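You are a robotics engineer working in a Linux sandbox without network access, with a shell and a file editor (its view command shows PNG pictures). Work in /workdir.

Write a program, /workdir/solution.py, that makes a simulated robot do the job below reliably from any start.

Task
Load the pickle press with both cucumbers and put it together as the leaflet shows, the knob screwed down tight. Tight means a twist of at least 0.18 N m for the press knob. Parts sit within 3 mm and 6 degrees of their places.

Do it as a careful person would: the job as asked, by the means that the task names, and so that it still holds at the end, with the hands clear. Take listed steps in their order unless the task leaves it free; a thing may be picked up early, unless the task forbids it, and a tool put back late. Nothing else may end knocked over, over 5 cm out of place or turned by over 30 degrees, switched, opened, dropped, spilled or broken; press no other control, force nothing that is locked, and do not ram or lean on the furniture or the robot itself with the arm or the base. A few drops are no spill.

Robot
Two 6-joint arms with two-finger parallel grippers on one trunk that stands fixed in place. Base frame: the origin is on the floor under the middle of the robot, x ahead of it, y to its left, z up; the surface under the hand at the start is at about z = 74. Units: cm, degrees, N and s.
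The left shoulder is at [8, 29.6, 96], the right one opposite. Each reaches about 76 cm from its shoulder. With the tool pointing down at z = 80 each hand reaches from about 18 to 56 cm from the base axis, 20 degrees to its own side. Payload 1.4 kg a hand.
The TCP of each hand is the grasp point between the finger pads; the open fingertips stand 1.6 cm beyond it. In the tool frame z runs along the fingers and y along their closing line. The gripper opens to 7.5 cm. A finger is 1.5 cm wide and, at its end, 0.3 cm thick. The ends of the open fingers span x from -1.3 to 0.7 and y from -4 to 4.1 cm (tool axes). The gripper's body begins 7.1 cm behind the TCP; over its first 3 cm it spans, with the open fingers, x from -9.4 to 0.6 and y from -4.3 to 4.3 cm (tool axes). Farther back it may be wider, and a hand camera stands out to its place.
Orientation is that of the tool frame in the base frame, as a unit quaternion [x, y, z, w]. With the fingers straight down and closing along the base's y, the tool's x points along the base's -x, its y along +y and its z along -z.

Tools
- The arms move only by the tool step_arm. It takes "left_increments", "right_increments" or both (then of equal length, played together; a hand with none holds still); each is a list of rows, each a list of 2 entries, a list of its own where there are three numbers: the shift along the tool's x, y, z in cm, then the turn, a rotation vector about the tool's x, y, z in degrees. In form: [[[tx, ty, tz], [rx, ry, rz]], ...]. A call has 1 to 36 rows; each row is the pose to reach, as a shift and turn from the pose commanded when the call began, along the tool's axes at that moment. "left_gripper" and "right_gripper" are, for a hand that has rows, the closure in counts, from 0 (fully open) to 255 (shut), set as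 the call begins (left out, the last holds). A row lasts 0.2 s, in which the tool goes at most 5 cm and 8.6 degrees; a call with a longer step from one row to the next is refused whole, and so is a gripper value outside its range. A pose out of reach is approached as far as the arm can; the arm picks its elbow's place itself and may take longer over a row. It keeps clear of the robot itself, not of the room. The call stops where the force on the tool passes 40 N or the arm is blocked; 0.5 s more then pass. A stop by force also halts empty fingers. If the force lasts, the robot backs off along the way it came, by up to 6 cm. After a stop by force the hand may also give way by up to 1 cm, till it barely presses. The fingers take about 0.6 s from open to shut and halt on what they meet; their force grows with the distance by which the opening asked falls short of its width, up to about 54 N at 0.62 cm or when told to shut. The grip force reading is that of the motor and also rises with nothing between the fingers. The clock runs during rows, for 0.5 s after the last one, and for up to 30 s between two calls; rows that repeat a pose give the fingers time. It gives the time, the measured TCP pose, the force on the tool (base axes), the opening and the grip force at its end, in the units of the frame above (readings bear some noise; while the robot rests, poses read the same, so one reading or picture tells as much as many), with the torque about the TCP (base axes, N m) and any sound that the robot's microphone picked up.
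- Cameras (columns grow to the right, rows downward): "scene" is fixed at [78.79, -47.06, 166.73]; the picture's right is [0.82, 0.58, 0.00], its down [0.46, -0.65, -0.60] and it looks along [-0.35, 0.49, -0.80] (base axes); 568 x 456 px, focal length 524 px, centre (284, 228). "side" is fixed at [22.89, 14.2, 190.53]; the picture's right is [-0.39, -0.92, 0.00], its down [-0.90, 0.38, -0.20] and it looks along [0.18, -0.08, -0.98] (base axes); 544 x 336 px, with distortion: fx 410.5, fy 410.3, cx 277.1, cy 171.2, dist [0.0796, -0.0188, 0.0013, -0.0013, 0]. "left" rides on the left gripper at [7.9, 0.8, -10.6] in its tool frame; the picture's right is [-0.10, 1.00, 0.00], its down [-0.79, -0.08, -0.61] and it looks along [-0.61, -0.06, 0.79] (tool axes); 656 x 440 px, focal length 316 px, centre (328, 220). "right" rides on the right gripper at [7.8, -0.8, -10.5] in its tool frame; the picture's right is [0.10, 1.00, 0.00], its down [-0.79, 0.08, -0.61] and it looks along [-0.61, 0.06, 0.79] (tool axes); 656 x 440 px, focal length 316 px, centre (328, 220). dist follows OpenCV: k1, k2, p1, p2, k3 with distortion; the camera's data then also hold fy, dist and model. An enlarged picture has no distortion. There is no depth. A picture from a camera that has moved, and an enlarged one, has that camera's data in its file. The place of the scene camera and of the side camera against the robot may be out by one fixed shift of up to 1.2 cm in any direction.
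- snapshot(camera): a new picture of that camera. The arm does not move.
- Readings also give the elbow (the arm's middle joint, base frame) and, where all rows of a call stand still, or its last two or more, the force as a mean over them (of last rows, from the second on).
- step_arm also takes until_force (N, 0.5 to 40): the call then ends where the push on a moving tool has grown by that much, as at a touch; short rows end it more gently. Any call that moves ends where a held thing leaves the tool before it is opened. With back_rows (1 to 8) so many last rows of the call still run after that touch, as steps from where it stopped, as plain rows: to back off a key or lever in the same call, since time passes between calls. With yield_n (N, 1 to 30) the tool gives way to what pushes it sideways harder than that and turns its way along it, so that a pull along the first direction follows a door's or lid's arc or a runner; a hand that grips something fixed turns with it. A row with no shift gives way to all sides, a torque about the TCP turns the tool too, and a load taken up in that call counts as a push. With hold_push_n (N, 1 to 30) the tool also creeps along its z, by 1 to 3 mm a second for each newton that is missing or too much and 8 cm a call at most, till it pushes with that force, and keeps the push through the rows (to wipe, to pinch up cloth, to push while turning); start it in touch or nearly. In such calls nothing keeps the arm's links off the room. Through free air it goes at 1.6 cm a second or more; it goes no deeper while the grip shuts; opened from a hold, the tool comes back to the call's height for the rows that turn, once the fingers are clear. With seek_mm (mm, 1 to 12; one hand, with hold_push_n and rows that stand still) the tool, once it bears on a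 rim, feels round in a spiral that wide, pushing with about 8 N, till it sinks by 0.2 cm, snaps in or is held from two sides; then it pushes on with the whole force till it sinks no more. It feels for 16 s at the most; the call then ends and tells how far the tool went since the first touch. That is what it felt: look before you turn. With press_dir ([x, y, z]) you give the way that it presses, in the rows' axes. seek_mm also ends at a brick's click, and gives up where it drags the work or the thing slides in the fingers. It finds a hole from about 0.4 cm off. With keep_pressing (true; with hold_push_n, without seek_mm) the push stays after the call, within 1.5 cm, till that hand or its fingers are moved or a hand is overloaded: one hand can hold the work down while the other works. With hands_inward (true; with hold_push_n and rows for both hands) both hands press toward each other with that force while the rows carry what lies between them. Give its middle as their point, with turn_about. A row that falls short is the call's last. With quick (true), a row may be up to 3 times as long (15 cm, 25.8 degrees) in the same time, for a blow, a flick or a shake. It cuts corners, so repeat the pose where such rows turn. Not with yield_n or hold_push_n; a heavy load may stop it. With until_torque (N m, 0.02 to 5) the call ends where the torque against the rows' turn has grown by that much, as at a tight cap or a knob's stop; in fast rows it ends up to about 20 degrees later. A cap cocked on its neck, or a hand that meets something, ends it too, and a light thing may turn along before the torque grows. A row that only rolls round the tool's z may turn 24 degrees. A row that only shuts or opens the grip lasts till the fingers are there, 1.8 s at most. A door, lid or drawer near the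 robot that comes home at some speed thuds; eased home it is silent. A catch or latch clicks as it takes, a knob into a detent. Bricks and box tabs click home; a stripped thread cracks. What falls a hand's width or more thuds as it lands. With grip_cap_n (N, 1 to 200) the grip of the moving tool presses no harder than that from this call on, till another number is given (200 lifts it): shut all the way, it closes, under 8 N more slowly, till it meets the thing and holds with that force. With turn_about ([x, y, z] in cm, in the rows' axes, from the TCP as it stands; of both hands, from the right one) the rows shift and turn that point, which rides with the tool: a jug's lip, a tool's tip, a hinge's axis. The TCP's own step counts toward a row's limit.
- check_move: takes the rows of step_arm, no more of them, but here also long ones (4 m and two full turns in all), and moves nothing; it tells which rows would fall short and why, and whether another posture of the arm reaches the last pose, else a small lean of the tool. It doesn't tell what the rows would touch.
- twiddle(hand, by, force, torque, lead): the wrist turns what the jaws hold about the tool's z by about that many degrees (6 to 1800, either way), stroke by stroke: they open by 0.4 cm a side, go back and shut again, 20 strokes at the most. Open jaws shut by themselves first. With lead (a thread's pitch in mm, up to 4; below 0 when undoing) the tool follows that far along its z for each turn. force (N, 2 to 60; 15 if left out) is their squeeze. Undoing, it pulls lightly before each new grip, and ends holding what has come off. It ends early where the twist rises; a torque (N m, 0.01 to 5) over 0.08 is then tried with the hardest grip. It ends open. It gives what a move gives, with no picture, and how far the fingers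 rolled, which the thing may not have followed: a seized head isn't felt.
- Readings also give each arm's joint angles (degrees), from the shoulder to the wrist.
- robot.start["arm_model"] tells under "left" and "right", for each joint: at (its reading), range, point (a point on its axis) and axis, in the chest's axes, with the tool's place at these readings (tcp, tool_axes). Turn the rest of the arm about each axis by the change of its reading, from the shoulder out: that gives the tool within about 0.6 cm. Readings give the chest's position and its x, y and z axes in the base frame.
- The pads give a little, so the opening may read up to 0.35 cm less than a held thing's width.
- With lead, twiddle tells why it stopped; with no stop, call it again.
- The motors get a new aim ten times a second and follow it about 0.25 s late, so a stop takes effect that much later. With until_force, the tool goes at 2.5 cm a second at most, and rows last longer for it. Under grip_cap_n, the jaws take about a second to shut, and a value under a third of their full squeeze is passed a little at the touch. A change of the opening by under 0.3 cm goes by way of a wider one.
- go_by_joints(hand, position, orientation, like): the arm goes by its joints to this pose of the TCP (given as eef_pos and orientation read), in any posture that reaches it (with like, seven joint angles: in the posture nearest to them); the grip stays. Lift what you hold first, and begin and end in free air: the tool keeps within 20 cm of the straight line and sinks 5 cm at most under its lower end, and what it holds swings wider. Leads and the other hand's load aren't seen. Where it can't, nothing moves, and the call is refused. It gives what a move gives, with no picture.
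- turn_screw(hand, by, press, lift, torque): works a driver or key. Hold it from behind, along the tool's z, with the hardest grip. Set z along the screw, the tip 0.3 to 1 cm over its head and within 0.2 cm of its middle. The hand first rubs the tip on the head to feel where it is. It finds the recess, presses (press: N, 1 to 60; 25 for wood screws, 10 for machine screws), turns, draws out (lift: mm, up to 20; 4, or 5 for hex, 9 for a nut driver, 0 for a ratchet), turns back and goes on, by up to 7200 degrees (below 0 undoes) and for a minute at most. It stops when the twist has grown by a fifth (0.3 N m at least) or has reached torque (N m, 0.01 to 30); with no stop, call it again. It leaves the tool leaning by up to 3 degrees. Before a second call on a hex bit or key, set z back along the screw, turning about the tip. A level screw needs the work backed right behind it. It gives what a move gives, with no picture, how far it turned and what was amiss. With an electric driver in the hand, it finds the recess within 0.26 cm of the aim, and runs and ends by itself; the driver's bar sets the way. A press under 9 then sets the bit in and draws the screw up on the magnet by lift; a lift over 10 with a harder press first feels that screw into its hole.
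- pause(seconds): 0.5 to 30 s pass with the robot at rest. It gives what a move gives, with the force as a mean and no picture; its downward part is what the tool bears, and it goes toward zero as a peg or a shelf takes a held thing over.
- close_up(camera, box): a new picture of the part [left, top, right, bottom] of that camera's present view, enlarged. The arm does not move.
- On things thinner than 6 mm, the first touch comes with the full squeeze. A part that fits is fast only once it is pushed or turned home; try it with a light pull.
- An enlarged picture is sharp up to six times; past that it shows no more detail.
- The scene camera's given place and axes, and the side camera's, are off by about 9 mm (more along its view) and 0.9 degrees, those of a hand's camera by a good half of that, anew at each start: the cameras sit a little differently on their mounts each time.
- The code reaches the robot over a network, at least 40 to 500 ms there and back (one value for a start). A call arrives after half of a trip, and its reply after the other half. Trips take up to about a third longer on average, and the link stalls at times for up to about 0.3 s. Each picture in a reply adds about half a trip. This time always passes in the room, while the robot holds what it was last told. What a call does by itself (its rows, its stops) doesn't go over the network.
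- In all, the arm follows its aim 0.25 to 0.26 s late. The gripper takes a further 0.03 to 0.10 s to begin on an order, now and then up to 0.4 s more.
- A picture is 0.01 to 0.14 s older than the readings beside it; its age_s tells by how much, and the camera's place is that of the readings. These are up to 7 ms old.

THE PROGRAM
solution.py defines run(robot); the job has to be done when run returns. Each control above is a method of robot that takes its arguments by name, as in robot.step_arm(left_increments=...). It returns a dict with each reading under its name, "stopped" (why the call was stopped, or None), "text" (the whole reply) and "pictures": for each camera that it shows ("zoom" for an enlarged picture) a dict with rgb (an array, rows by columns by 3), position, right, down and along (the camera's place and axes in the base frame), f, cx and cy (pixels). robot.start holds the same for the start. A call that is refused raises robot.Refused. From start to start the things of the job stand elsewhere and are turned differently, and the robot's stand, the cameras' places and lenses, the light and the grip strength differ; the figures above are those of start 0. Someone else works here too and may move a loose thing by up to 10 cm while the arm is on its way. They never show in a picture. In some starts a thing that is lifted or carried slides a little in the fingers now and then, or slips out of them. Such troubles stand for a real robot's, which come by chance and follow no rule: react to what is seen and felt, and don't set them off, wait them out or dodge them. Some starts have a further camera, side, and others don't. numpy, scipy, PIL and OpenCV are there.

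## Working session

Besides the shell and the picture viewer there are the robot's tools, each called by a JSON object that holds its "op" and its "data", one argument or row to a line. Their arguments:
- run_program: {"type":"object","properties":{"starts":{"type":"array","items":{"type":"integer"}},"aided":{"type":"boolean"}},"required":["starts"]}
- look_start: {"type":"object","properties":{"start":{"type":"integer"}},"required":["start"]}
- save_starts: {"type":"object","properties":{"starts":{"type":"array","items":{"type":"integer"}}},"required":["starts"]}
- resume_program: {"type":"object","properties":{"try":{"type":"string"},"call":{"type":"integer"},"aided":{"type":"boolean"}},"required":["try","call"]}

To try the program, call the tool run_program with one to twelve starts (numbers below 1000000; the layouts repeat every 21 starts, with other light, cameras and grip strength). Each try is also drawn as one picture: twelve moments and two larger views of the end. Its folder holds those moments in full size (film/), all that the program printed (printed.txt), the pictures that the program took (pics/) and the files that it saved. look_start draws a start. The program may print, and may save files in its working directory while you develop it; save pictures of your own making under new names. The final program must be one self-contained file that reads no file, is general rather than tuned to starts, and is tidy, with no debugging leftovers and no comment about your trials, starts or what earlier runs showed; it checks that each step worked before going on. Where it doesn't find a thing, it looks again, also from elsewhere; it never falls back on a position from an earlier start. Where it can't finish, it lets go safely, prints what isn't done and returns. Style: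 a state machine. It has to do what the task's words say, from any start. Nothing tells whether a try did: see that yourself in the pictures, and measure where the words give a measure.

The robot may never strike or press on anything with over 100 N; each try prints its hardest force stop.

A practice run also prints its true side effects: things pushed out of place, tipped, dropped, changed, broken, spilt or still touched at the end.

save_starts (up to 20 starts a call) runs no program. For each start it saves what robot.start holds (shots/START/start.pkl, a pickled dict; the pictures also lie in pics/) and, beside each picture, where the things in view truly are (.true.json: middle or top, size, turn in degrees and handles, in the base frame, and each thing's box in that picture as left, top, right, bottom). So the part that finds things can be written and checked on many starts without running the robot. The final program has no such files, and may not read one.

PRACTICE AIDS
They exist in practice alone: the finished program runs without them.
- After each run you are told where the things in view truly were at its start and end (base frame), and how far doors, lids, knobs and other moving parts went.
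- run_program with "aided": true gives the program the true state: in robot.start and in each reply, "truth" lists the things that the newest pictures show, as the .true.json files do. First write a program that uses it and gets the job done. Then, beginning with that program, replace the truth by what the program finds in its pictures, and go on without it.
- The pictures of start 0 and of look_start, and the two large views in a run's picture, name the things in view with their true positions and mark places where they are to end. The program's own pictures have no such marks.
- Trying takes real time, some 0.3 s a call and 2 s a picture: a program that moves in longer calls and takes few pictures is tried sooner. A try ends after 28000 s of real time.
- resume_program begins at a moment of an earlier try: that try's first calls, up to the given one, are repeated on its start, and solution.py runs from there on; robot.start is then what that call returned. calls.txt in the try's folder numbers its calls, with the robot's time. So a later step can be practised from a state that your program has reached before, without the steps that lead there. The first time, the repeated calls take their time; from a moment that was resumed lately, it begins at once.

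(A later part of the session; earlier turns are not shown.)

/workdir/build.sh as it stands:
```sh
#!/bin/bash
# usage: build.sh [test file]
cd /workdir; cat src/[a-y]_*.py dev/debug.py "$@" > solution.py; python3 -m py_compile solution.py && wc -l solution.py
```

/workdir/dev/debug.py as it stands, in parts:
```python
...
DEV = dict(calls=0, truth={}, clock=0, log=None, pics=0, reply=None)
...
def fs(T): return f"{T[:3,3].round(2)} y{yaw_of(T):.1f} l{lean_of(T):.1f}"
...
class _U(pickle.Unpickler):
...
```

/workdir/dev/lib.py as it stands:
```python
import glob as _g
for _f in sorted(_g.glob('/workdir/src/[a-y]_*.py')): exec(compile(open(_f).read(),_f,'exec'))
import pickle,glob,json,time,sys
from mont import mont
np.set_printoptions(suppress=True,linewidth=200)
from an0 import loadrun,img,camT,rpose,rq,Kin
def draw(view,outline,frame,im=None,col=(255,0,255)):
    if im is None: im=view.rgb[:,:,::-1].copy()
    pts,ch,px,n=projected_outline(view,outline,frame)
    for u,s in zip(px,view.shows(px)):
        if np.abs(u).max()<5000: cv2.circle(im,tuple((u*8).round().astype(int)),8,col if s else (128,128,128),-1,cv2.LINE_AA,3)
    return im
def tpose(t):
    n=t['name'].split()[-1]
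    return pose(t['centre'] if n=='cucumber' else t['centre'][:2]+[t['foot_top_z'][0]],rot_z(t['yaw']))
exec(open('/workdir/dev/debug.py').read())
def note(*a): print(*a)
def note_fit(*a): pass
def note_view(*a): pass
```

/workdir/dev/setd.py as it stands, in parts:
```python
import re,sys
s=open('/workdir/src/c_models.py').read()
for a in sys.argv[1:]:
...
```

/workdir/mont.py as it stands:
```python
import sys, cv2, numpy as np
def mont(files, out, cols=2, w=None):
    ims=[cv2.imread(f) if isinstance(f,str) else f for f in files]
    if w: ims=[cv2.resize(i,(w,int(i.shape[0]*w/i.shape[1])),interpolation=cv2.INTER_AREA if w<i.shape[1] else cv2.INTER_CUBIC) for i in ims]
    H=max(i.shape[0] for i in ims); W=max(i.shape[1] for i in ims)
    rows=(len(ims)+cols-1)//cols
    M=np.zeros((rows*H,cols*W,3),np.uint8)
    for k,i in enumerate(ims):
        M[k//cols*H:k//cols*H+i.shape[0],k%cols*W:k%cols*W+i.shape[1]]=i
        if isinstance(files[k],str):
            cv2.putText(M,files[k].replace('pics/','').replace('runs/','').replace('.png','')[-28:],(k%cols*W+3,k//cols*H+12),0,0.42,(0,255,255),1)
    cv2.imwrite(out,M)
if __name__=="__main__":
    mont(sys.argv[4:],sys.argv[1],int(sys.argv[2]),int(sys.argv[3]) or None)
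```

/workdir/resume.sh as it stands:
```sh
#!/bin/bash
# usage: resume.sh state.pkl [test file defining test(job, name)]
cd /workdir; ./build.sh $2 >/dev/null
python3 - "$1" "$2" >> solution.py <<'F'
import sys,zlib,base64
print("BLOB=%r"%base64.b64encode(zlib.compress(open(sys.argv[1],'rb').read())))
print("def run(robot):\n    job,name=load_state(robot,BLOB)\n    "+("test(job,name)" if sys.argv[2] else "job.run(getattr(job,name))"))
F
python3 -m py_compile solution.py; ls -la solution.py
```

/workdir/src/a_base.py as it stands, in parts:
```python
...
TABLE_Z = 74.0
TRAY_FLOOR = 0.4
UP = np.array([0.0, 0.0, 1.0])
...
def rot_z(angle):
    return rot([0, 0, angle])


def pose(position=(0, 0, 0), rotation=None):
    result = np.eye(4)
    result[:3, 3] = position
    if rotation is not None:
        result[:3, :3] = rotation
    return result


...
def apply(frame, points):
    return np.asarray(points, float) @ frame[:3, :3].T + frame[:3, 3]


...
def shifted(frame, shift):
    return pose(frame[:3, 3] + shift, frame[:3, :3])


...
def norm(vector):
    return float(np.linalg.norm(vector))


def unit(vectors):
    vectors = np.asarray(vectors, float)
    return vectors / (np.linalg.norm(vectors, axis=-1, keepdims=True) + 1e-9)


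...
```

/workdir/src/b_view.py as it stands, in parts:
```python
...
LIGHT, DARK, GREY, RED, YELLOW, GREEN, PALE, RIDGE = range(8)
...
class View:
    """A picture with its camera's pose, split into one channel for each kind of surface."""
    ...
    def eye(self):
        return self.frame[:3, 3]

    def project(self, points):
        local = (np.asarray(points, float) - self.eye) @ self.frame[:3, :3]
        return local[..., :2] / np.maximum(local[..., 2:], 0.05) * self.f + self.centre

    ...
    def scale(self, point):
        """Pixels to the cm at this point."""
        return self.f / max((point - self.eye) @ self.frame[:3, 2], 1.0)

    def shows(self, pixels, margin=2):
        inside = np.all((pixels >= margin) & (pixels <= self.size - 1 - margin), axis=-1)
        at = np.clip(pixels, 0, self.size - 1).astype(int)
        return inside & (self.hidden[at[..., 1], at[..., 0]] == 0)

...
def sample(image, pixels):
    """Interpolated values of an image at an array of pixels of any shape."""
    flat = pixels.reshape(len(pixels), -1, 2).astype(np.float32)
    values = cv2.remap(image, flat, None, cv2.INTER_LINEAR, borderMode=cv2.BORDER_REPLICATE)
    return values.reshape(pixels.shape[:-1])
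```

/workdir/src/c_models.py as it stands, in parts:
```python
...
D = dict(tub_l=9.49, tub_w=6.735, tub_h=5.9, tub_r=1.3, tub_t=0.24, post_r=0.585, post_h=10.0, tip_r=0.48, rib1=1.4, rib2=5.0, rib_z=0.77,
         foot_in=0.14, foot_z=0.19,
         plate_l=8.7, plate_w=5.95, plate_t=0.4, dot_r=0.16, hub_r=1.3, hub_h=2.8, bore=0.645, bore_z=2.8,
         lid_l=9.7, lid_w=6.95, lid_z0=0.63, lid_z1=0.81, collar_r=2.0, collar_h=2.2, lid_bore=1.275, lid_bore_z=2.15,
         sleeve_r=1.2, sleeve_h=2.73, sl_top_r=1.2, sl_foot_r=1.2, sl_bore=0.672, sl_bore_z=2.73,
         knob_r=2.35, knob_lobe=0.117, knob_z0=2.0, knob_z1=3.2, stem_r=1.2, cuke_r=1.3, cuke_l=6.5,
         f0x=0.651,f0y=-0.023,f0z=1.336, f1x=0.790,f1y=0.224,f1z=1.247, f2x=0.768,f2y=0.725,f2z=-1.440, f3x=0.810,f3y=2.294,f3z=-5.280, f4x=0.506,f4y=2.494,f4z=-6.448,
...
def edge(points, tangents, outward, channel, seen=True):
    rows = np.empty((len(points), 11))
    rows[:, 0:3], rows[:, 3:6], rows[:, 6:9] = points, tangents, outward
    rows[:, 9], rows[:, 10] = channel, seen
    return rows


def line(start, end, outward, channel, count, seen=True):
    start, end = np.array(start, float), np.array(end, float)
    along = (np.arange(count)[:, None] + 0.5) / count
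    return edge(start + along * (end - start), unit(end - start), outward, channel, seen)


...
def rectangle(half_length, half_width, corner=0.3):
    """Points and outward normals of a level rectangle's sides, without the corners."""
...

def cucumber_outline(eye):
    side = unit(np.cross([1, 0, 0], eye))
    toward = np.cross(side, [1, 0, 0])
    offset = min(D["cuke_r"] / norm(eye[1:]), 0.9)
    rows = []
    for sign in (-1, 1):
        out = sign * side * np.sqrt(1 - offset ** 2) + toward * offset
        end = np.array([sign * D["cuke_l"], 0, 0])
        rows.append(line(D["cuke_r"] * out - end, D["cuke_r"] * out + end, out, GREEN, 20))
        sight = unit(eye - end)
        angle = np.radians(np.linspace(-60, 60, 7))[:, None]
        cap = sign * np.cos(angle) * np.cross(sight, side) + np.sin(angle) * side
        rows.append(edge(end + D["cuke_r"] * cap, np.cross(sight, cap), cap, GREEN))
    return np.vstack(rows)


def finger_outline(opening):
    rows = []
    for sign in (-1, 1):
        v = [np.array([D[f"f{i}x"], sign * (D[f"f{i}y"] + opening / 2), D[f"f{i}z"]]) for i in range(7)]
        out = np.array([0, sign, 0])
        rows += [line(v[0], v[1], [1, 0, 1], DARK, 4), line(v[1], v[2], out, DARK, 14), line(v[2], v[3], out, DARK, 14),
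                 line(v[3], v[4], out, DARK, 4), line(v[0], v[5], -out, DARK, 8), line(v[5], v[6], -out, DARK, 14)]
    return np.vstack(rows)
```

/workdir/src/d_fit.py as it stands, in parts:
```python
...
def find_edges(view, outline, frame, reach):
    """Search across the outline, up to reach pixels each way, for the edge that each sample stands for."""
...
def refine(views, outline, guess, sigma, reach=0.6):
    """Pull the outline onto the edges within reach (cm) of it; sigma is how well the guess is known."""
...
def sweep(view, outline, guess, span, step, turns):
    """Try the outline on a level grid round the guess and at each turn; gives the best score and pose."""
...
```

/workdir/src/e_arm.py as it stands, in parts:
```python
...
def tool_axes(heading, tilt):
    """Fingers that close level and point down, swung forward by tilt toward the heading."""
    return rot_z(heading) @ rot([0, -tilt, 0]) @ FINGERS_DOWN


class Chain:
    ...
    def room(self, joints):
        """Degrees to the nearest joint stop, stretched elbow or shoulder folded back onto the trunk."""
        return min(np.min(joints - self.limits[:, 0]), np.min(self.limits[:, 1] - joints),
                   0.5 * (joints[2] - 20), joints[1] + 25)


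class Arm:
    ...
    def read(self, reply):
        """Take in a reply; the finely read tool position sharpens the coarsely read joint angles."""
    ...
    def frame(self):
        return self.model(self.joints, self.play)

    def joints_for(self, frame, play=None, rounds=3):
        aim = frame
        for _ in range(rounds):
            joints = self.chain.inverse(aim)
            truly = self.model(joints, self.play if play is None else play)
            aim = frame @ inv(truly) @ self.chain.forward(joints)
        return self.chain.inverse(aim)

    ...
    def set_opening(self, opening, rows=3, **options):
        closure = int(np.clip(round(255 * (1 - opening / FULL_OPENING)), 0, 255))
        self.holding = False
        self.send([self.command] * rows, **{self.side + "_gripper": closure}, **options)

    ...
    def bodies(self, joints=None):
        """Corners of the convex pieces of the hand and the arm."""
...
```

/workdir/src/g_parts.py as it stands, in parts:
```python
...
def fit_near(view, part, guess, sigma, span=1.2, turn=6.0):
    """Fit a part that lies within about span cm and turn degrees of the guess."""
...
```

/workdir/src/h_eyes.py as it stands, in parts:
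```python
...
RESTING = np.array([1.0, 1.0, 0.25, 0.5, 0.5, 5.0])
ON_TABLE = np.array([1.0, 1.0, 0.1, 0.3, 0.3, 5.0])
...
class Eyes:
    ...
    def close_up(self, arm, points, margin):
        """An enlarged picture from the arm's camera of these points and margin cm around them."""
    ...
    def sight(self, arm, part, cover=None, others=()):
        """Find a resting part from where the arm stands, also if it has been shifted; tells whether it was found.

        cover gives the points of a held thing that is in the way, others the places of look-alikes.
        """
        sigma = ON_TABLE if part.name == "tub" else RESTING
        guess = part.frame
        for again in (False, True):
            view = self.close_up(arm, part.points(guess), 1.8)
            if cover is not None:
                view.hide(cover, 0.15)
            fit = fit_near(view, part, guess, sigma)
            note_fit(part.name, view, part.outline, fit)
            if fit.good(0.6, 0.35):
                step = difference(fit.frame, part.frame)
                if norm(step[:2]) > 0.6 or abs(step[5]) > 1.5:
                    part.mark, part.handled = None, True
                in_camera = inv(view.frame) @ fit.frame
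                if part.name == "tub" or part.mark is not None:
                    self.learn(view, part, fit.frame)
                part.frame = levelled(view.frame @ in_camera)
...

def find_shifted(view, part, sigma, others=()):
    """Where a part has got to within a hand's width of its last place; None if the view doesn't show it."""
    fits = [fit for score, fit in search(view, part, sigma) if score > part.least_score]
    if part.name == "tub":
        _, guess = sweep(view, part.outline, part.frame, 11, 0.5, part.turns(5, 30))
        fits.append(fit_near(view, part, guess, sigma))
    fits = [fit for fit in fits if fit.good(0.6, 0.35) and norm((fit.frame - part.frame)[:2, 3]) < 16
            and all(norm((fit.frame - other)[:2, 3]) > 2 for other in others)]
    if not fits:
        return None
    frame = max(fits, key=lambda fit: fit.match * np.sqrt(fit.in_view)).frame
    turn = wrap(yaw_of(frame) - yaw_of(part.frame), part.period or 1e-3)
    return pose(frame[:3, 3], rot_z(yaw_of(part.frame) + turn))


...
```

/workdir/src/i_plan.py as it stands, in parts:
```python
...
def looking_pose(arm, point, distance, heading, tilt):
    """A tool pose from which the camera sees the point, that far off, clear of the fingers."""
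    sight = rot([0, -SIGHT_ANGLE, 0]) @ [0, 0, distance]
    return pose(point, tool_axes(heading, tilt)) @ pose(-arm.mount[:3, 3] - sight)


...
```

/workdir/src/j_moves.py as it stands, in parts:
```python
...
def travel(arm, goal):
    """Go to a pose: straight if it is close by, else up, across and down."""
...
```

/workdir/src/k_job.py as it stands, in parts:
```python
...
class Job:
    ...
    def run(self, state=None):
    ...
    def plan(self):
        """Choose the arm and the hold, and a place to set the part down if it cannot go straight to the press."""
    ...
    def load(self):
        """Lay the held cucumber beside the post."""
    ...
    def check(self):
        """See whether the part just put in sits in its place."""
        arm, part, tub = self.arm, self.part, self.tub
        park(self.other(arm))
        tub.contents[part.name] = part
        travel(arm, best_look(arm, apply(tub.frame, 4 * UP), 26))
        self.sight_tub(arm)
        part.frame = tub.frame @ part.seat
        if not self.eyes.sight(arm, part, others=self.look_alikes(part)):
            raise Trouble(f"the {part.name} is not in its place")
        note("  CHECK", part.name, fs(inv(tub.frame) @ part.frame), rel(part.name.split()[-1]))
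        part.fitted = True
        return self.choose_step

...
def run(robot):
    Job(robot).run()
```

View /workdir/tmp/m.png

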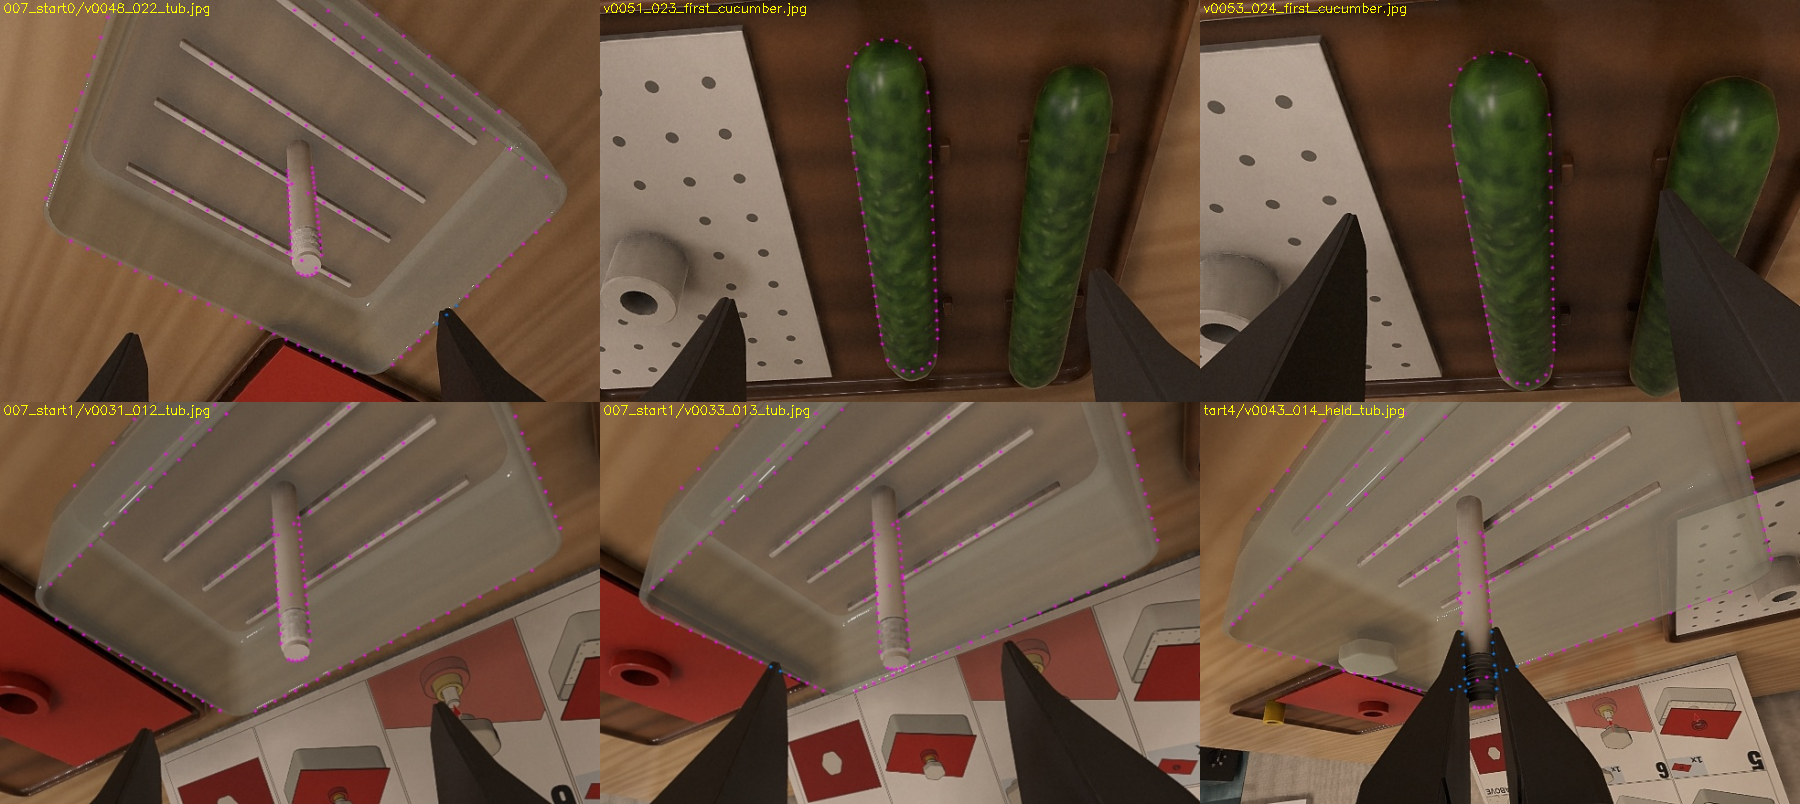

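```bash
cd /workdir && cat >> dev/lib.py <<'E'
def loadviews(d):
    out={}
    with open(d+'/views.pkl','rb') as f:
        while True:
            try: e=pickle.load(f)
            except EOFError: break
            out[e['call']]=e
    return out
def mkview(e):
    v=View(dict(rgb=cv2.imdecode(e['jpg'],1),f=e['f'],cx=e['centre'][0]+.5,cy=e['centre'][1]+.5),e['frame'],e['gain'])
    v.hidden=cv2.imdecode(e['hidden'],0);v.camera=e['camera'];v.posture=e['posture'];v.truth=e['truth'];return v
def loadstate(f):
    DEV['robot']='R'
    return _U(open(f,'rb')).load()[0]
E
./py - <<'E'
from lib import *
for d,calls,g in(('runs/007_start0',(51,53),[(51.1,51.2,-7.1),(53,56.7,-7.1)]),('runs/007_start4',(70,72),[(51.3,33.8,-8.5),(53.3,39.3,-8.5)])):
    V=loadviews(d)
    for c in calls:
        v=mkview(V[c])
        for x,y,a in g:
            G=pose([x,y,75.7],rot_z(a))
            _,G=sweep(v,cucumber_outline,G,1,.1,[0])
            f=refine([v],cucumber_outline,G,[1,1,.001,.01,.01,3],.4)
            pts,tg,n,w,iv=find_edges(v,cucumber_outline,f.frame,12)
            W=apply(f.frame,pts);r=np.sum((tg-v.project(W))*n,1)/[v.scale(p) for p in W]
            side=np.abs(pts[:,0])<6.5
            print(c,fs(f.frame),round(f.match,2),[round(float(r[side&(np.abs(pts[:,0]-k)<1)].mean()),2) for k in range(-6,7,2)],'caps',r[pts[:,0]<-6.5].round(2),r[pts[:,0]>6.5].round(2))
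E
grep errors runs/007_start*/notes.txt | cut -c1-500; grep -E "STATE|plan|in hand|release|settle|sight" runs/007_start4/notes.txt | cut -c1-170 | head -30
```

```text
51 [50.77 51.34 75.7 ] y-7.0 l0.0 0.56 [-0.08, -0.08, -0.06, -0.08, -0.11, -0.08, -0.15] caps [-0.15 -0.02 -0.02  0.01  0.04  0.   -0.1 ] [-0.29 -0.23 -0.17 -0.14 -0.1  -0.13 -0.11]
51 [52.69 56.89 75.7 ] y-7.0 l0.0 0.5 [-0.11, -0.08, -0.08, -0.07, -0.1, -0.13, -0.14] caps [-0.23 -0.11 -0.06 -0.   -0.01  0.02 -0.05] [-0.29 -0.24 -0.16 -0.08 -0.06 -0.04 -0.05]
53 [50.83 51.35 75.7 ] y-7.0 l0.0 0.63 [-0.08, -0.06, -0.07, -0.06, -0.06, -0.08, -0.11] caps [-0.12 -0.03 -0.03  0.01  0.   -0.   -0.1 ] [-0.24 -0.19 -0.03 -0.11  0.04 -0.13 -0.1 ]
53 [52.74 56.87 75.7 ] y-6.2 l0.0 0.62 [-0.11, -0.05, -0.05, -0.08, -0.02, -0.0, 0.01] caps [-0.08  0.02  0.01 -0.01 -0.06 -0.1  -0.19] [-0.07  0.    0.02 -0.01  0.02]
70 [50.83 34.03 75.7 ] y-8.3 l0.0 0.57 [nan, -0.07, -0.06, -0.07, -0.09, -0.08, -0.12] caps [] [-0.22 -0.13 -0.02  0.04  0.05 -0.   -0.02]
70 [52.8 39.3 75.7] y-8.5 l0.0 0.53 [nan, -0.09, -0.1, -0.1, -0.11, -0.11, -0.12] caps [] [-0.02  0.01  0.03 -0.   -0.05 -0.17 -0.21]
72 [50.77 34.   75.7 ] y-8.4 l0.0 0.55 [nan, -0.07, -0.06, -0.08, -0.08, -0.09, -0.06] caps [] [-0.22 -0.08 -0.02  0.03  0.06 -0.   -0.01]
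72 [52.17 39.47 75.7 ] y-9.9 l0.0 0.38 [nan, 0.0, -0.06, -0.08, -0.11, 0.03, 0.02] caps [] [-0.08 -0.18]
runs/007_start0/notes.txt:48 98s errors [ 0.03  0.6  -0.01  1.4   0.39  0.53  0.    0.03  0.06  0.24 -0.   -0.   -0.15 -0.02  0.   -0.04 -0.09 -0.04  0.2   0.08 -0.15 -0.05 -1.06 -0.   -0.02 -0.02 -0.    0.16  0.16 -0.  ] [ 0.23  0.17 -0.08 -0.04 -0.31  2.31  0.    0.04  0.07  0.25 -0.   -0.   -0.12 -0.01  0.   -0.04 -0.06 -0.04 -0.2  -0.08 -0.1  -0.15 -1.01  0.    0.02 -0.02  0.    0.04  0.13  0.09]
runs/007_start4/notes.txt:67 173s errors [ 0.35  0.33 -0.08 -2.38  0.52 -2.26  0.    0.03  0.06  0.24  0.   -0.   -0.14 -0.01 -0.01 -0.02 -0.09 -0.03 -0.6  -0.17  0.04  0.06 -0.78 -0.    0.01  0.02 -0.01 -0.1  -0.    0.04] [-0.28  0.13 -0.1   2.05  0.5   0.36  0.    0.02  0.05  0.2  -0.    0.   -0.14 -0.01 -0.   -0.02 -0.08 -0.04  0.6   0.17 -0.34 -0.03 -0.7  -0.    0.01  0.    0.02  0.12  0.02  0.01]
0 0s STATE survey None None
28 57s STATE choose_step None None
28 57s STATE approach tub None
28 57s   plan left tilt 30 [3.8 0.  7.3] [31.6 11.2 74. ] y-83.1 l0.0
31 81s   sight tub [55.45  1.46 74.  ] y-83.2 l0.0 truth [([55.5, 1.5, 79.0], -83.0, 0, 74.0)]
33 84s   sight tub [55.55  1.46 74.01] y-83.2 l0.0 truth [([55.5, 1.5, 79.0], -83.0, 0, 74.0)]
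33 84s STATE grasp tub left
35 90s    settle [0.34 0.3  0.28] [-0.27  0.11 -0.81  0.53  0.52 -0.11]
36 92s    settle [ 0.26  0.1  -0.01] [-0.19  0.05  0.1  -0.57  0.13  0.19]
41 102s   in hand [-0.13 -0.05  0.04 -0.01  0.57 -0.08] truth [([55.0, 1.7, 85.9], -83.0, 2, 80.4)]
41 102s STATE set_down tub left
43 109s   in hand [-0.01 -0.01 -0.05 -0.21 -0.37 -0.18] truth [([31.0, 11.4, 81.0], -83.0, 0, 75.9)]
44 112s   before release [31.53 11.07 74.02] y-83.3 l0.2 [([31.3, 11.1, 79.0], -83.0, 0, 74.0)] tub [([31.3, 11.1, 79.0], -83.0, 0, 74.0)]
49 120s   sight tub [31.42 11.07 74.02] y-83.5 l0.0 truth [([31.3, 11.1, 79.0], -83.0, 0, 74.0)]
49 120s STATE choose_step tub left
49 120s STATE study_tub tub left
52 132s   sight tub [31.36 11.14 74.  ] y-83.7 l0.0 truth [([31.3, 11.1, 79.0], -83.0, 0, 74.0)]
54 137s   sight tub [31.4  11.15 74.01] y-83.6 l0.0 truth [([31.3, 11.1, 79.0], -83.0, 0, 74.0)]
56 142s   sight tub [31.31 11.07 74.02] y-83.5 l0.0 truth [([31.3, 11.1, 79.0], -83.0, 0, 74.0)]
58 147s   sight tub [31.34 11.08 73.97] y-83.6 l0.0 truth [([31.3, 11.1, 79.0], -83.0, 0, 74.0)]
61 159s   sight tub [31.29 11.09 74.01] y-83.5 l0.0 truth [([31.3, 11.1, 79.0], -83.0, 0, 74.0)]
63 164s   sight tub [31.37 11.11 74.  ] y-83.5 l0.0 truth [([31.3, 11.1, 79.0], -83.0, 0, 74.0)]
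65 169s   sight tub [31.35 11.14 73.98] y-83.5 l0.0 truth [([31.3, 11.1, 79.0], -83.0, 0, 74.0)]
67 173s   sight tub [31.35 11.09 74.  ] y-83.6 l0.0 truth [([31.3, 11.1, 79.0], -83.0, 0, 74.0)]
67 173s STATE choose_step tub left
67 173s STATE approach first cucumber left
67 173s   plan left tilt 10 [3.  0.  0.5] False
70 182s   sight first cucumber [51.63 33.81 74.83] y-8.3 l0.0 truth [([52.8, 39.5, 75.7], -8.0, 11, 74.1), ([50.8, 34.0, 75.7], -8.0, 11, 74.1)]
72 186s   sight first cucumber [51.63 33.77 75.01] y-8.5 l0.0 truth [([52.8, 39.5, 75.7], -8.0, 11, 74.1), ([50.8, 34.0, 75.7], -8.0, 11, 74.1)]
72 186s STATE grasp first cucumber left<stdin>:13: RuntimeWarning: Mean of empty slice.
numpy/_core/_methods.py:144: RuntimeWarning: invalid value encountered in scalar divide
  ret = ret.dtype.type(ret / rcount)
```

```bash
cd /workdir && ./py - <<'E'
s=open('/workdir/src/c_models.py').read()
a=s.index('def cucumber_outline');b=s.index('def finger_outline')
s=s[:a]+'''def cucumber_outline(eye):
    side = unit(np.cross([1, 0, 0], eye))
    toward = np.cross(side, [1, 0, 0])
    offset = min(D["cuke_r"] / norm(eye[1:]), 0.9)
    tip = np.array([D["cuke_tip"], D["cuke_r"], D["cuke_r"]])
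    angle = np.radians(np.linspace(-60, 60, 7))[:, None]
    rows = []
    for sign in (-1, 1):
        out = sign * side * np.sqrt(1 - offset ** 2) + toward * offset
        end = np.array([sign * D["cuke_l"], 0, 0])
        rows.append(line(D["cuke_r"] * out - end, D["cuke_r"] * out + end, out, GREEN, 20))
        sight = unit((eye - end) / tip)
        cap = sign * np.cos(angle) * np.cross(sight, side) + np.sin(angle) * side
        rows.append(edge(end + tip * cap, tip * np.cross(sight, cap), cap, GREEN))
    return np.vstack(rows)


'''+s[b:]
s=s.replace("cuke_r=1.3, cuke_l=6.5,","cuke_r=1.228, cuke_l=5.75, cuke_tip=2.1,")
open('/workdir/src/c_models.py','w').write(s)
from lib import *
ims=[]
for d,calls,g in(('runs/007_start0',(51,53),[(51.1,51.2,-7.1),(53,56.7,-7.1)]),('runs/007_start4',(70,72),[(51.3,33.8,-8.5),(53.3,39.3,-8.5)])):
    V=loadviews(d)
    for c in calls:
        v=mkview(V[c])
        for x,y,a in g:
            G=pose([x,y,75.7],rot_z(a))
            _,G=sweep(v,cucumber_outline,G,1,.1,[0])
            f=refine([v],cucumber_outline,G,[1,1,.001,.01,.01,3],.4)
            f2=refine([v],cucumber_outline,f.frame,[1,1,1,.3,.3,3],.2)
            pts,tg,n,w,iv=find_edges(v,cucumber_outline,f.frame,12)
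            W=apply(f.frame,pts);r=np.sum((tg-v.project(W))*n,1)/[v.scale(p) for p in W]
            print(c,fs(f2.frame),round(f.match,2),'caps',r[pts[:,0]<-5.8].round(2),r[pts[:,0]>5.8].round(2))
v=mkview(loadviews('runs/007_start0')[53])
cv2.imwrite('tmp/m.png',cv2.resize(np.clip(v.rgb[120:400,250:560,::-1]*2.5,0,255).astype(np.uint8),None,fx=3,fy=3,interpolation=cv2.INTER_CUBIC))
E
ls runs/007_start0/*.pkl; tail -12 runs/007_start0/calls.txt | cut -c1-150
```

```text
51 [50.63 51.29 75.81] y-7.1 l0.1 0.74 caps [ 0.08  0.13  0.01 -0.04  0.01  0.06  0.02] [-0.02  0.04  0.08  0.07  0.06  0.03  0.01]
51 [52.74 56.82 75.5 ] y-7.5 l0.1 0.72 caps [ 0.03  0.07  0.01 -0.05  0.    0.09  0.05] [ 0.03  0.07  0.08  0.08  0.04  0.01 -0.05]
53 [50.73 51.29 75.74] y-7.1 l0.1 0.82 caps [ 0.09  0.12  0.01 -0.02 -0.    0.05  0.01] [-0.01  0.08 -0.15  0.16  0.28  0.04  0.  ]
53 [52.56 56.8  75.89] y-7.2 l0.2 0.67 caps [ 0.    0.05  0.   -0.07 -0.01  0.09 -0.14] [ 0.08  0.17  0.18  0.17 -0.09  0.02]
70 [51.07 33.92 75.63] y-8.4 l0.0 0.95 caps [] [-0.01  0.01 -0.01 -0.01  0.    0.01  0.05]
70 [53.38 39.42 75.31] y-8.4 l0.0 0.91 caps [] [ 0.03  0.04  0.   -0.02 -0.   -0.   -0.  ]
72 [51.05 33.89 75.72] y-8.5 l0.1 0.94 caps [] [-0.04  0.03 -0.01 -0.01  0.01 -0.    0.03]
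72 [53.41 39.36 75.53] y-8.5 l0.1 0.98 caps [] [ 0.01 -0.03]
runs/007_start0/s0000_survey.pkl
runs/007_start0/s0031_choose_step.pkl
runs/007_start0/s0031_study_tub.pkl
runs/007_start0/s0048_approach.pkl
runs/007_start0/s0048_choose_step.pkl
runs/007_start0/s0053_grasp.pkl
runs/007_start0/views.pkl
46 94.4 s close_up
47 97.5 s step_arm
48 97.5 s close_up
49 99.2 s step_arm
50 104.3 s step_arm
51 104.3 s close_up
52 106.4 s step_arm
53 106.5 s close_up
54 107.6 s step_arm
55 109.8 s step_arm
56 111.8 s step_arm
57 114.4 s step_arm
```

View /workdir/tmp/m.png

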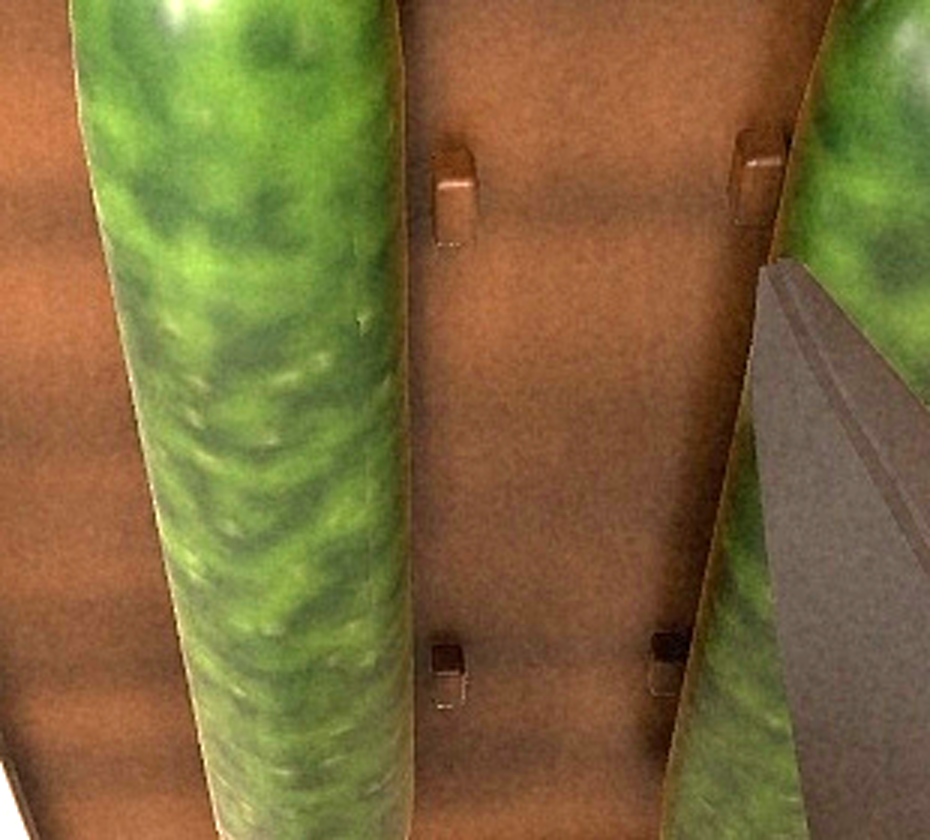

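```bash
cd /workdir && ./py - <<'E'
s=open('/workdir/src/c_models.py').read()
s=s.replace("cuke_l=5.75, cuke_tip=2.1,","cuke_l=5.9, cuke_tip=1.95,")
open('/workdir/src/c_models.py','w').write(s)
s=open('/workdir/src/h_eyes.py').read()
s=s.replace('''            fit = fit_near(view, part, guess, sigma)
            note_fit''','''            if part.name != "tub" and not part.fitted:
                guess = on_support(view, part, guess)
            fit = fit_near(view, part, guess, sigma)
            note_fit''')
s=s.replace('''        sigma = ON_TABLE if part.name == "tub" else RESTING
''','''        sigma = ON_TABLE * [1, 1, 0.2, 1, 0.3, 1] if part.foot else RESTING if part.fitted else ON_TABLE
''')
s=s.replace('''def find_shifted(''','''def on_support(view, part, frame):
    """The pose brought to the height of the table, or of a tray's floor if the wood round it is redder."""
    around = apply(frame, rectangle(*(part.half_size + 0.8))[0] - part.foot * UP)
    pixels = view.project(around)
    pixels = pixels[view.shows(pixels)]
    if len(pixels) < 10:
        return frame
    red, green = (sample(plane, pixels) + 0.03 for plane in view.planes[:2])
    on_tray = np.median(np.log(green / red)) < -0.37
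    return shifted(frame, UP * (TABLE_Z + TRAY_FLOOR * on_tray + part.foot - frame[2, 3]))


def find_shifted(''')
open('/workdir/src/h_eyes.py','w').write(s)
s=open('/workdir/src/k_job.py').read()
s=s.replace('''        part.frame = tub.frame @ part.seat
        if not''','''        part.frame, part.fitted = tub.frame @ part.seat, True
        if not''')
open('/workdir/src/k_job.py','w').write(s)
from lib import *
job=loadstate('runs/007_start4/s0028_approach.pkl')
import cProfile
cProfile.run('job.plan()',sort='cumtime',filename='tmp/prof')
import pstats;pstats.Stats('tmp/prof').sort_stats('cumtime').print_stats(14)
E
./resume.sh runs/007_start0/s0048_choose_step.pkl
```

```text
Tue Dec 22 22:19:12 2026    tmp/prof

         368545 function calls (367993 primitive calls) in 0.913 seconds

   Ordered by: cumulative time
   List reduced from 196 to 14 due to restriction <14>

   ncalls  tottime  percall  cumtime  percall filename:lineno(function)
        1    0.000    0.000    0.913    0.913 {built-in method builtins.exec}
        1    0.000    0.000    0.913    0.913 <string>:1(<module>)
        1    0.000    0.000    0.913    0.913 /workdir/src/k_job.py:150(plan)
        1    0.001    0.001    0.715    0.715 /workdir/src/i_plan.py:68(pick_options)
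      220    0.001    0.000    0.499    0.002 /workdir/src/i_plan.py:30(strain)
      374    0.004    0.000    0.492    0.001 /workdir/src/e_arm.py:150(joints_for)
      374    0.008    0.000    0.235    0.001 /workdir/src/e_arm.py:124(model)
 1005/453    0.001    0.000    0.204    0.000 {built-in method builtins.min}
      345    0.001    0.000    0.202    0.001 /workdir/src/i_plan.py:76(<genexpr>)
      278    0.001    0.000    0.202    0.001 /workdir/src/i_plan.py:16(clearance)
     2502    0.051    0.000    0.190    0.000 /workdir/src/i_plan.py:19(<genexpr>)
     1122    0.062    0.000    0.189    0.000 /workdir/src/e_arm.py:48(links)
      748    0.043    0.000    0.188    0.000 /workdir/src/e_arm.py:61(inverse)
     6467    0.188    0.000    0.188    0.000 {method 'reduce' of 'numpy.ufunc' objects}


-rw-r--r-- 1 agent agent 101307 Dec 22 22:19 solution.py
```

{"op": "resume_program", "data": {
  "try": "runs/007_start0",
  "call": 48,
  "aided": true
}}

```text
start 0: the program ran to its end; ended at 152 s after 32 calls; force stops 0; side effects: none; picture: runs/008_start0/film.png
truly, at the start (base frame, cm): pickle tub middle [38.6, 17.5, 79.0], turned -178.0 degrees; cucumber middle [53.3, 56.6, 75.7], turned -7.0 degrees; cucumber middle [51.4, 51.1, 75.7], turned -7.0 degrees; press plate middle [50.8, 41.1, 75.8], turned -7.0 degrees; press sleeve middle [40.8, -20.5, 75.4], turned -26.0 degrees; press lid middle [54.5, -0.1, 75.5], turned 0.0 degrees; press knob middle [58.2, -26.1, 75.6], turned 114.0 degrees; cucumber tray middle [51.5, 47.0, 74.6], turned -97.0 degrees
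truly, at the end (base frame, cm): pickle tub middle [39.0, 15.9, 79.0], turned 175.0 degrees; cucumber middle [53.3, 56.6, 75.7], turned -7.0 degrees; cucumber middle [39.2, 19.0, 75.7], turned -8.0 degrees; press plate middle [50.8, 41.1, 75.8], turned -7.0 degrees; press sleeve middle [40.8, -20.5, 75.4], turned -26.0 degrees; press lid middle [54.5, -0.1, 75.5], turned 0.0 degrees; press knob middle [58.2, -26.1, 75.6], turned 114.0 degrees; oak tray middle [54.5, -4.7, 74.6], turned -90.0 degrees; cucumber tray middle [51.5, 47.0, 74.6], turned -97.0 degrees; pickle press leaflet middle [79.5, 22.6, 87.3], turned -89.0 degrees
trouble: the first cucumber is not in its place
```

```bash
cd /workdir && cut -c1-200 runs/008_start0/notes.txt; ./py mont.py tmp/m.png 3 600 $(ls runs/008_start0/v*.jpg | tail -9)
```

```text
48 0s STATE choose_step None None
48 0s STATE approach first cucumber None
48 0s   plan left tilt 15 [-4.   0.   2.1] False
51 104s   fit first cucumber [50.71 51.25 75.7 ] y-7.3 l0.0 m0.88 v1.00 [0.02 0.01 0.02 0.3  0.09 0.12]
51 104s   sight first cucumber [50.71 51.25 75.7 ] y-7.3 l0.0 truth [([53.3, 56.6, 75.7], -7.0, 11, 74.1), ([51.4, 51.1, 75.7], -7.0, 11, 74.1)]
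53 106s   fit first cucumber [50.71 51.29 75.71] y-7.2 l0.0 m0.84 v1.00 [0.02 0.01 0.02 0.3  0.09 0.11]
53 106s   sight first cucumber [50.71 51.29 75.71] y-7.2 l0.0 truth [([53.3, 56.6, 75.7], -7.0, 11, 74.1), ([51.4, 51.1, 75.7], -7.0, 11, 74.1)]
53 106s STATE grasp first cucumber left
55 110s    settle [0.1  0.18 0.1 ] [-0.13  0.15 -0.52  0.24  0.01  0.04]
56 112s    settle [-0.17 -0.26 -0.22] [0.21 0.13 0.27 0.14 0.09 0.14]
57 114s   grasp miss [0.11 0.13 0.3 ]
58 117s   gripped 2.49 18.8
61 121s   fit held first cucumber [50.3  51.1  88.72] y-8.6 l2.0 m0.80 v0.76 [0.06 0.01 0.06 1.48 0.47 0.12]
61 121s   in hand [ 0.12 -0.14 -0.01  0.05 -0.05 -1.03] truth [([53.3, 56.6, 75.7], -7.0, 11, 74.1), ([50.9, 51.0, 88.6], -9.0, 9, 86.8)]
61 121s STATE load first cucumber left
63 126s   fit tub [37.99 17.56 74.06] y1.5 l0.1 m0.88 v0.75 [0.04 0.01 0.02 0.11 0.15 0.1 ]
63 126s    learn left tub [-0.03  0.01  0.07 -0.07  0.04 -0.01] [0.04 0.01 0.02 0.12 0.18 0.1 ]
63 126s   sight tub [37.99 17.56 74.05] y1.5 l0.0 truth [([38.6, 17.5, 79.0], -178.0, 0, 74.0)]
65 129s   fit held first cucumber [37.61 20.74 81.94] y1.3 l0.2 m0.85 v0.76 [0.05 0.01 0.05 1.49 0.29 0.1 ]
65 129s   in hand [-0.23 -0.02  0.28  0.01  0.5  -0.02] truth [([53.3, 56.6, 75.7], -7.0, 11, 74.1), ([38.5, 20.6, 81.7], 1.0, 10, 80.2)]
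66 129s   fit tub [37.98 17.55 74.  ] y1.3 l0.2 m0.82 v0.58 [0.02 0.01 0.02 0.19 0.14 0.11]
66 129s   sight tub [37.98 17.55 74.  ] y1.3 l0.0 truth [([38.6, 17.5, 79.0], -178.0, 0, 74.0)]
68 134s    settle [-0.   -0.04  1.01] [-0.31 -2.36  0.15  1.32 -0.83 -0.82]
69 136s    settle [ 0.68  0.21 -0.8 ] [-0.22  1.84  0.17 -2.96  1.17  0.78]
70 138s    settle [ 0.1   0.08 -0.72] [-0.17  1.54  0.13 -1.52  0.1   0.17]
71 140s   before release [38.06 20.8  76.25] y1.6 l0.3 [([53.3, 56.6, 75.7], -7.0, 11, 74.1), ([38.9, 20.8, 76.1], 2.0, 10, 74.5)] tub [([39.0, 16.9, 79.0], -179.0, 0, 74.0)]
75 147s STATE check first cucumber left
77 151s   fit tub [38.34 16.08 73.99] y-4.9 l0.3 m0.87 v0.85 [0.02 0.02 0.02 0.17 0.15 0.12]
77 151s    learn left tub [ 0.    0.    0.    0.31  0.4  -0.  ] [0.02 0.02 0.02 0.2  0.16 0.12]
77 151s   sight tub [38.37 16.07 74.  ] y-4.9 l0.0 truth [([39.0, 15.9, 79.0], 175.0, 0, 74.0)]
78 151s   fit first cucumber [38.73 19.05 75.55] y-8.3 l0.0 m0.52 v0.89 [0.04 0.01 0.02 0.3  0.09 0.16]
80 151s   fit first cucumber [38.78 19.15 75.5 ] y-8.5 l0.0 m0.56 v0.89 [0.04 0.01 0.02 0.3  0.09 0.14]
80 151s TROUBLE the first cucumber is not in its place
```

View /workdir/tmp/m.png

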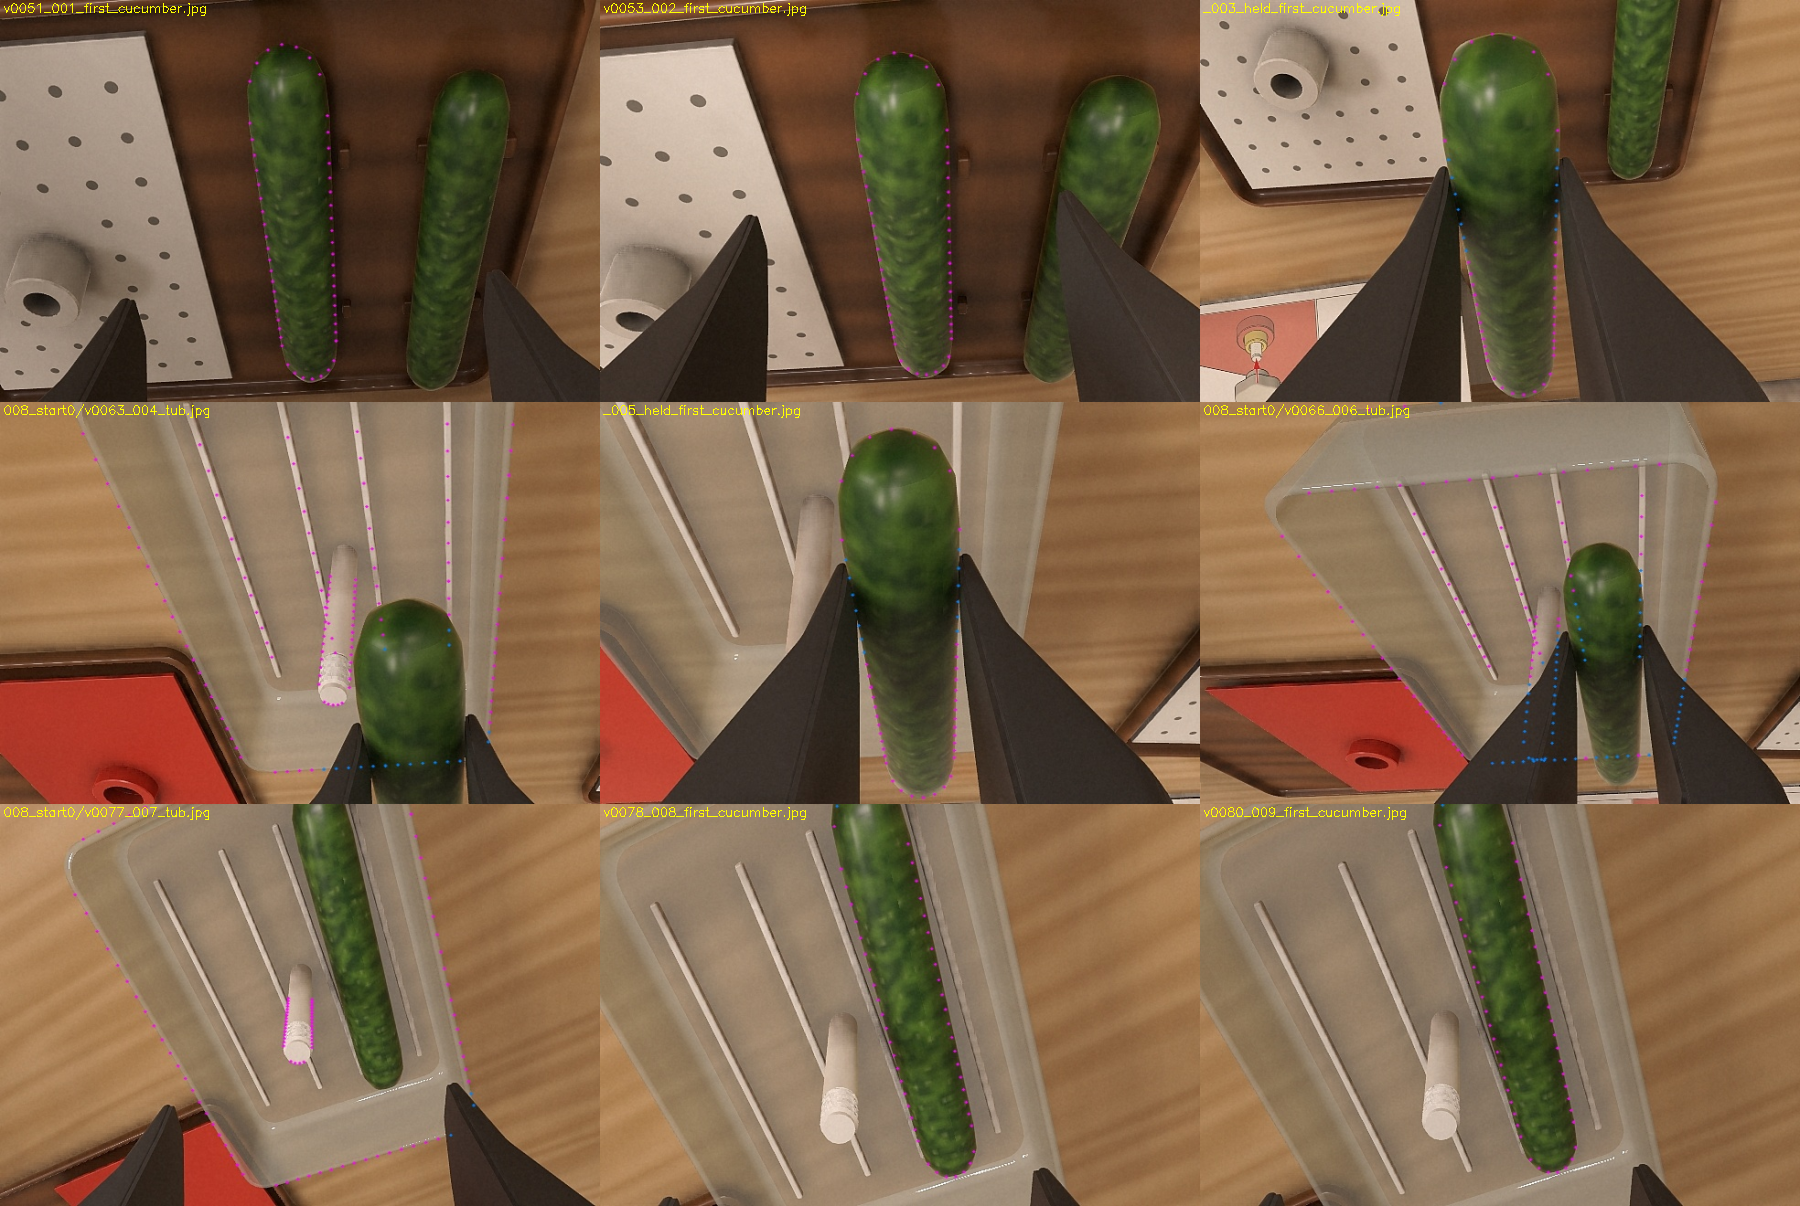

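```bash
cd /workdir && cat > dev/t2.py <<'E'

def test(job, name):
    L, R = job.arms
    L.set_opening(2.6)
    c = np.array([36, 8, 96.0])
    travel(R, looking_pose(R, c + [0, 0, 5], 24, 70, 70))
    for h, t in ((-20, 0), (25, 0), (70, 0), (-65, 0), (-110, 0), (-110, 45), (-110, 85)):
        travel(L, pose(c + [0, 0, t / 20], tool_axes(h, t)))
        v = job.eyes.close_up(R, np.vstack(L.bodies()[:5] + L.bodies()[7:8]), 0.5)
        im = np.clip(255 * (v.rgb[:, :, ::-1] / 255.) ** 0.6, 0, 255).astype(np.uint8).copy()
        for b in L.bodies()[:8]:
            cv2.polylines(im, [cv2.convexHull(v.project(b).round().astype(np.int32))], True, (0, 255, 0), 1)
        cv2.imwrite(f"h{DEV['calls']}.png", im)
        pickle.dump(L.frame, open(f"f{DEV['calls']}.pkl", "wb"))
E
./py - <<'E'
from lib import *
job=loadstate('runs/007_start0/s0048_choose_step.pkl');L,R=job.arms
c = np.array([36, 8, 96.0])
for d,h,t in((24,70,70),(28,90,70),(28,100,60)):
    F=looking_pose(R, c + [0, 0, 5], d,h,t);j=R.joints_for(F);print(F[:3,3],j.round(),R.chain.room(j))
for h, t in ((0, 0), (45, 0), (80, 0), (-45, 0), (-90, 0), (-90, 45), (-90, 85)):
    j=L.joints_for(pose(c + [0, 0, t / 20], tool_axes(h, t)));print(j.round(),L.chain.room(j))
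E
sed -i 's/24, 70, 70/30, 90, 70/; s/((-20, 0).*85))/((0, 0), (45, 0), (78, 0), (-45, 0), (-90, 0), (-90, 45), (-90, 85))/' dev/t2.py; ./resume.sh runs/007_start0/s0048_choose_step.pkl dev/t2.py
```

```text
[ 31.75819059  -1.19238296 106.14081641] [ 36. -16. 125.   4.  58. -15.] 8.662962157802667
[ 35.15798313  -6.08636201 106.2804144 ] [ 18.  -2. 107.  33.  27. -48.] 23.17663968818684
[ 37.42046106  -4.90481687 108.64626413] [ 21.  17.  72.  73.  31. -71.] 15.09082925026567
[32. 31. 69. 78. 89. 32.] 9.804196541712088
[30. 24. 79. 75. 89. 74.] 12.842716744209724
[ 30.  18.  87.  73.  89. 109.] 8.653745328617106
[37. 33. 66. 79. 89. -8.] 8.926337384154579
[ 41.  28.  73.  77.  89. -49.] 11.190445505491084
[ 24.   6. 103.  47.  49. -58.] 31.139462917645773
[ 11.   1. 135. -25.  12. -23.] 9.683831346411722
-rw-r--r-- 1 agent agent 102029 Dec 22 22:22 solution.py
```

{"op": "resume_program", "data": {
  "try": "runs/007_start0",
  "call": 48,
  "aided": true
}}

```text
start 0: the program ran to its end; ended at 132 s after 16 calls; force stops 0; side effects: none; picture: runs/009_start0/film.png
truly, at the start (base frame, cm): pickle tub middle [38.6, 17.5, 79.0], turned -178.0 degrees; cucumber middle [53.3, 56.6, 75.7], turned -7.0 degrees; cucumber middle [51.4, 51.1, 75.7], turned -7.0 degrees; press plate middle [50.8, 41.1, 75.8], turned -7.0 degrees; press sleeve middle [40.8, -20.5, 75.4], turned -26.0 degrees; press lid middle [54.5, -0.1, 75.5], turned 0.0 degrees; press knob middle [58.2, -26.1, 75.6], turned 114.0 degrees; cucumber tray middle [51.5, 47.0, 74.6], turned -97.0 degrees
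truly, at the end (base frame, cm): pickle tub middle [38.6, 17.5, 79.0], turned -178.0 degrees; cucumber middle [53.3, 56.6, 75.7], turned -7.0 degrees; cucumber middle [51.4, 51.1, 75.7], turned -7.0 degrees; press plate middle [50.8, 41.1, 75.8], turned -7.0 degrees; press sleeve middle [40.8, -20.5, 75.4], turned -26.0 degrees; press lid middle [54.5, -0.1, 75.5], turned 0.0 degrees; press knob middle [58.2, -26.1, 75.6], turned 114.0 degrees; oak tray middle [54.5, -4.7, 74.6], turned -90.0 degrees
```

```bash
cd /workdir && ./py mont.py tmp/m.png 3 0 runs/009_start0/h*.png
```

```text
(no output)
```

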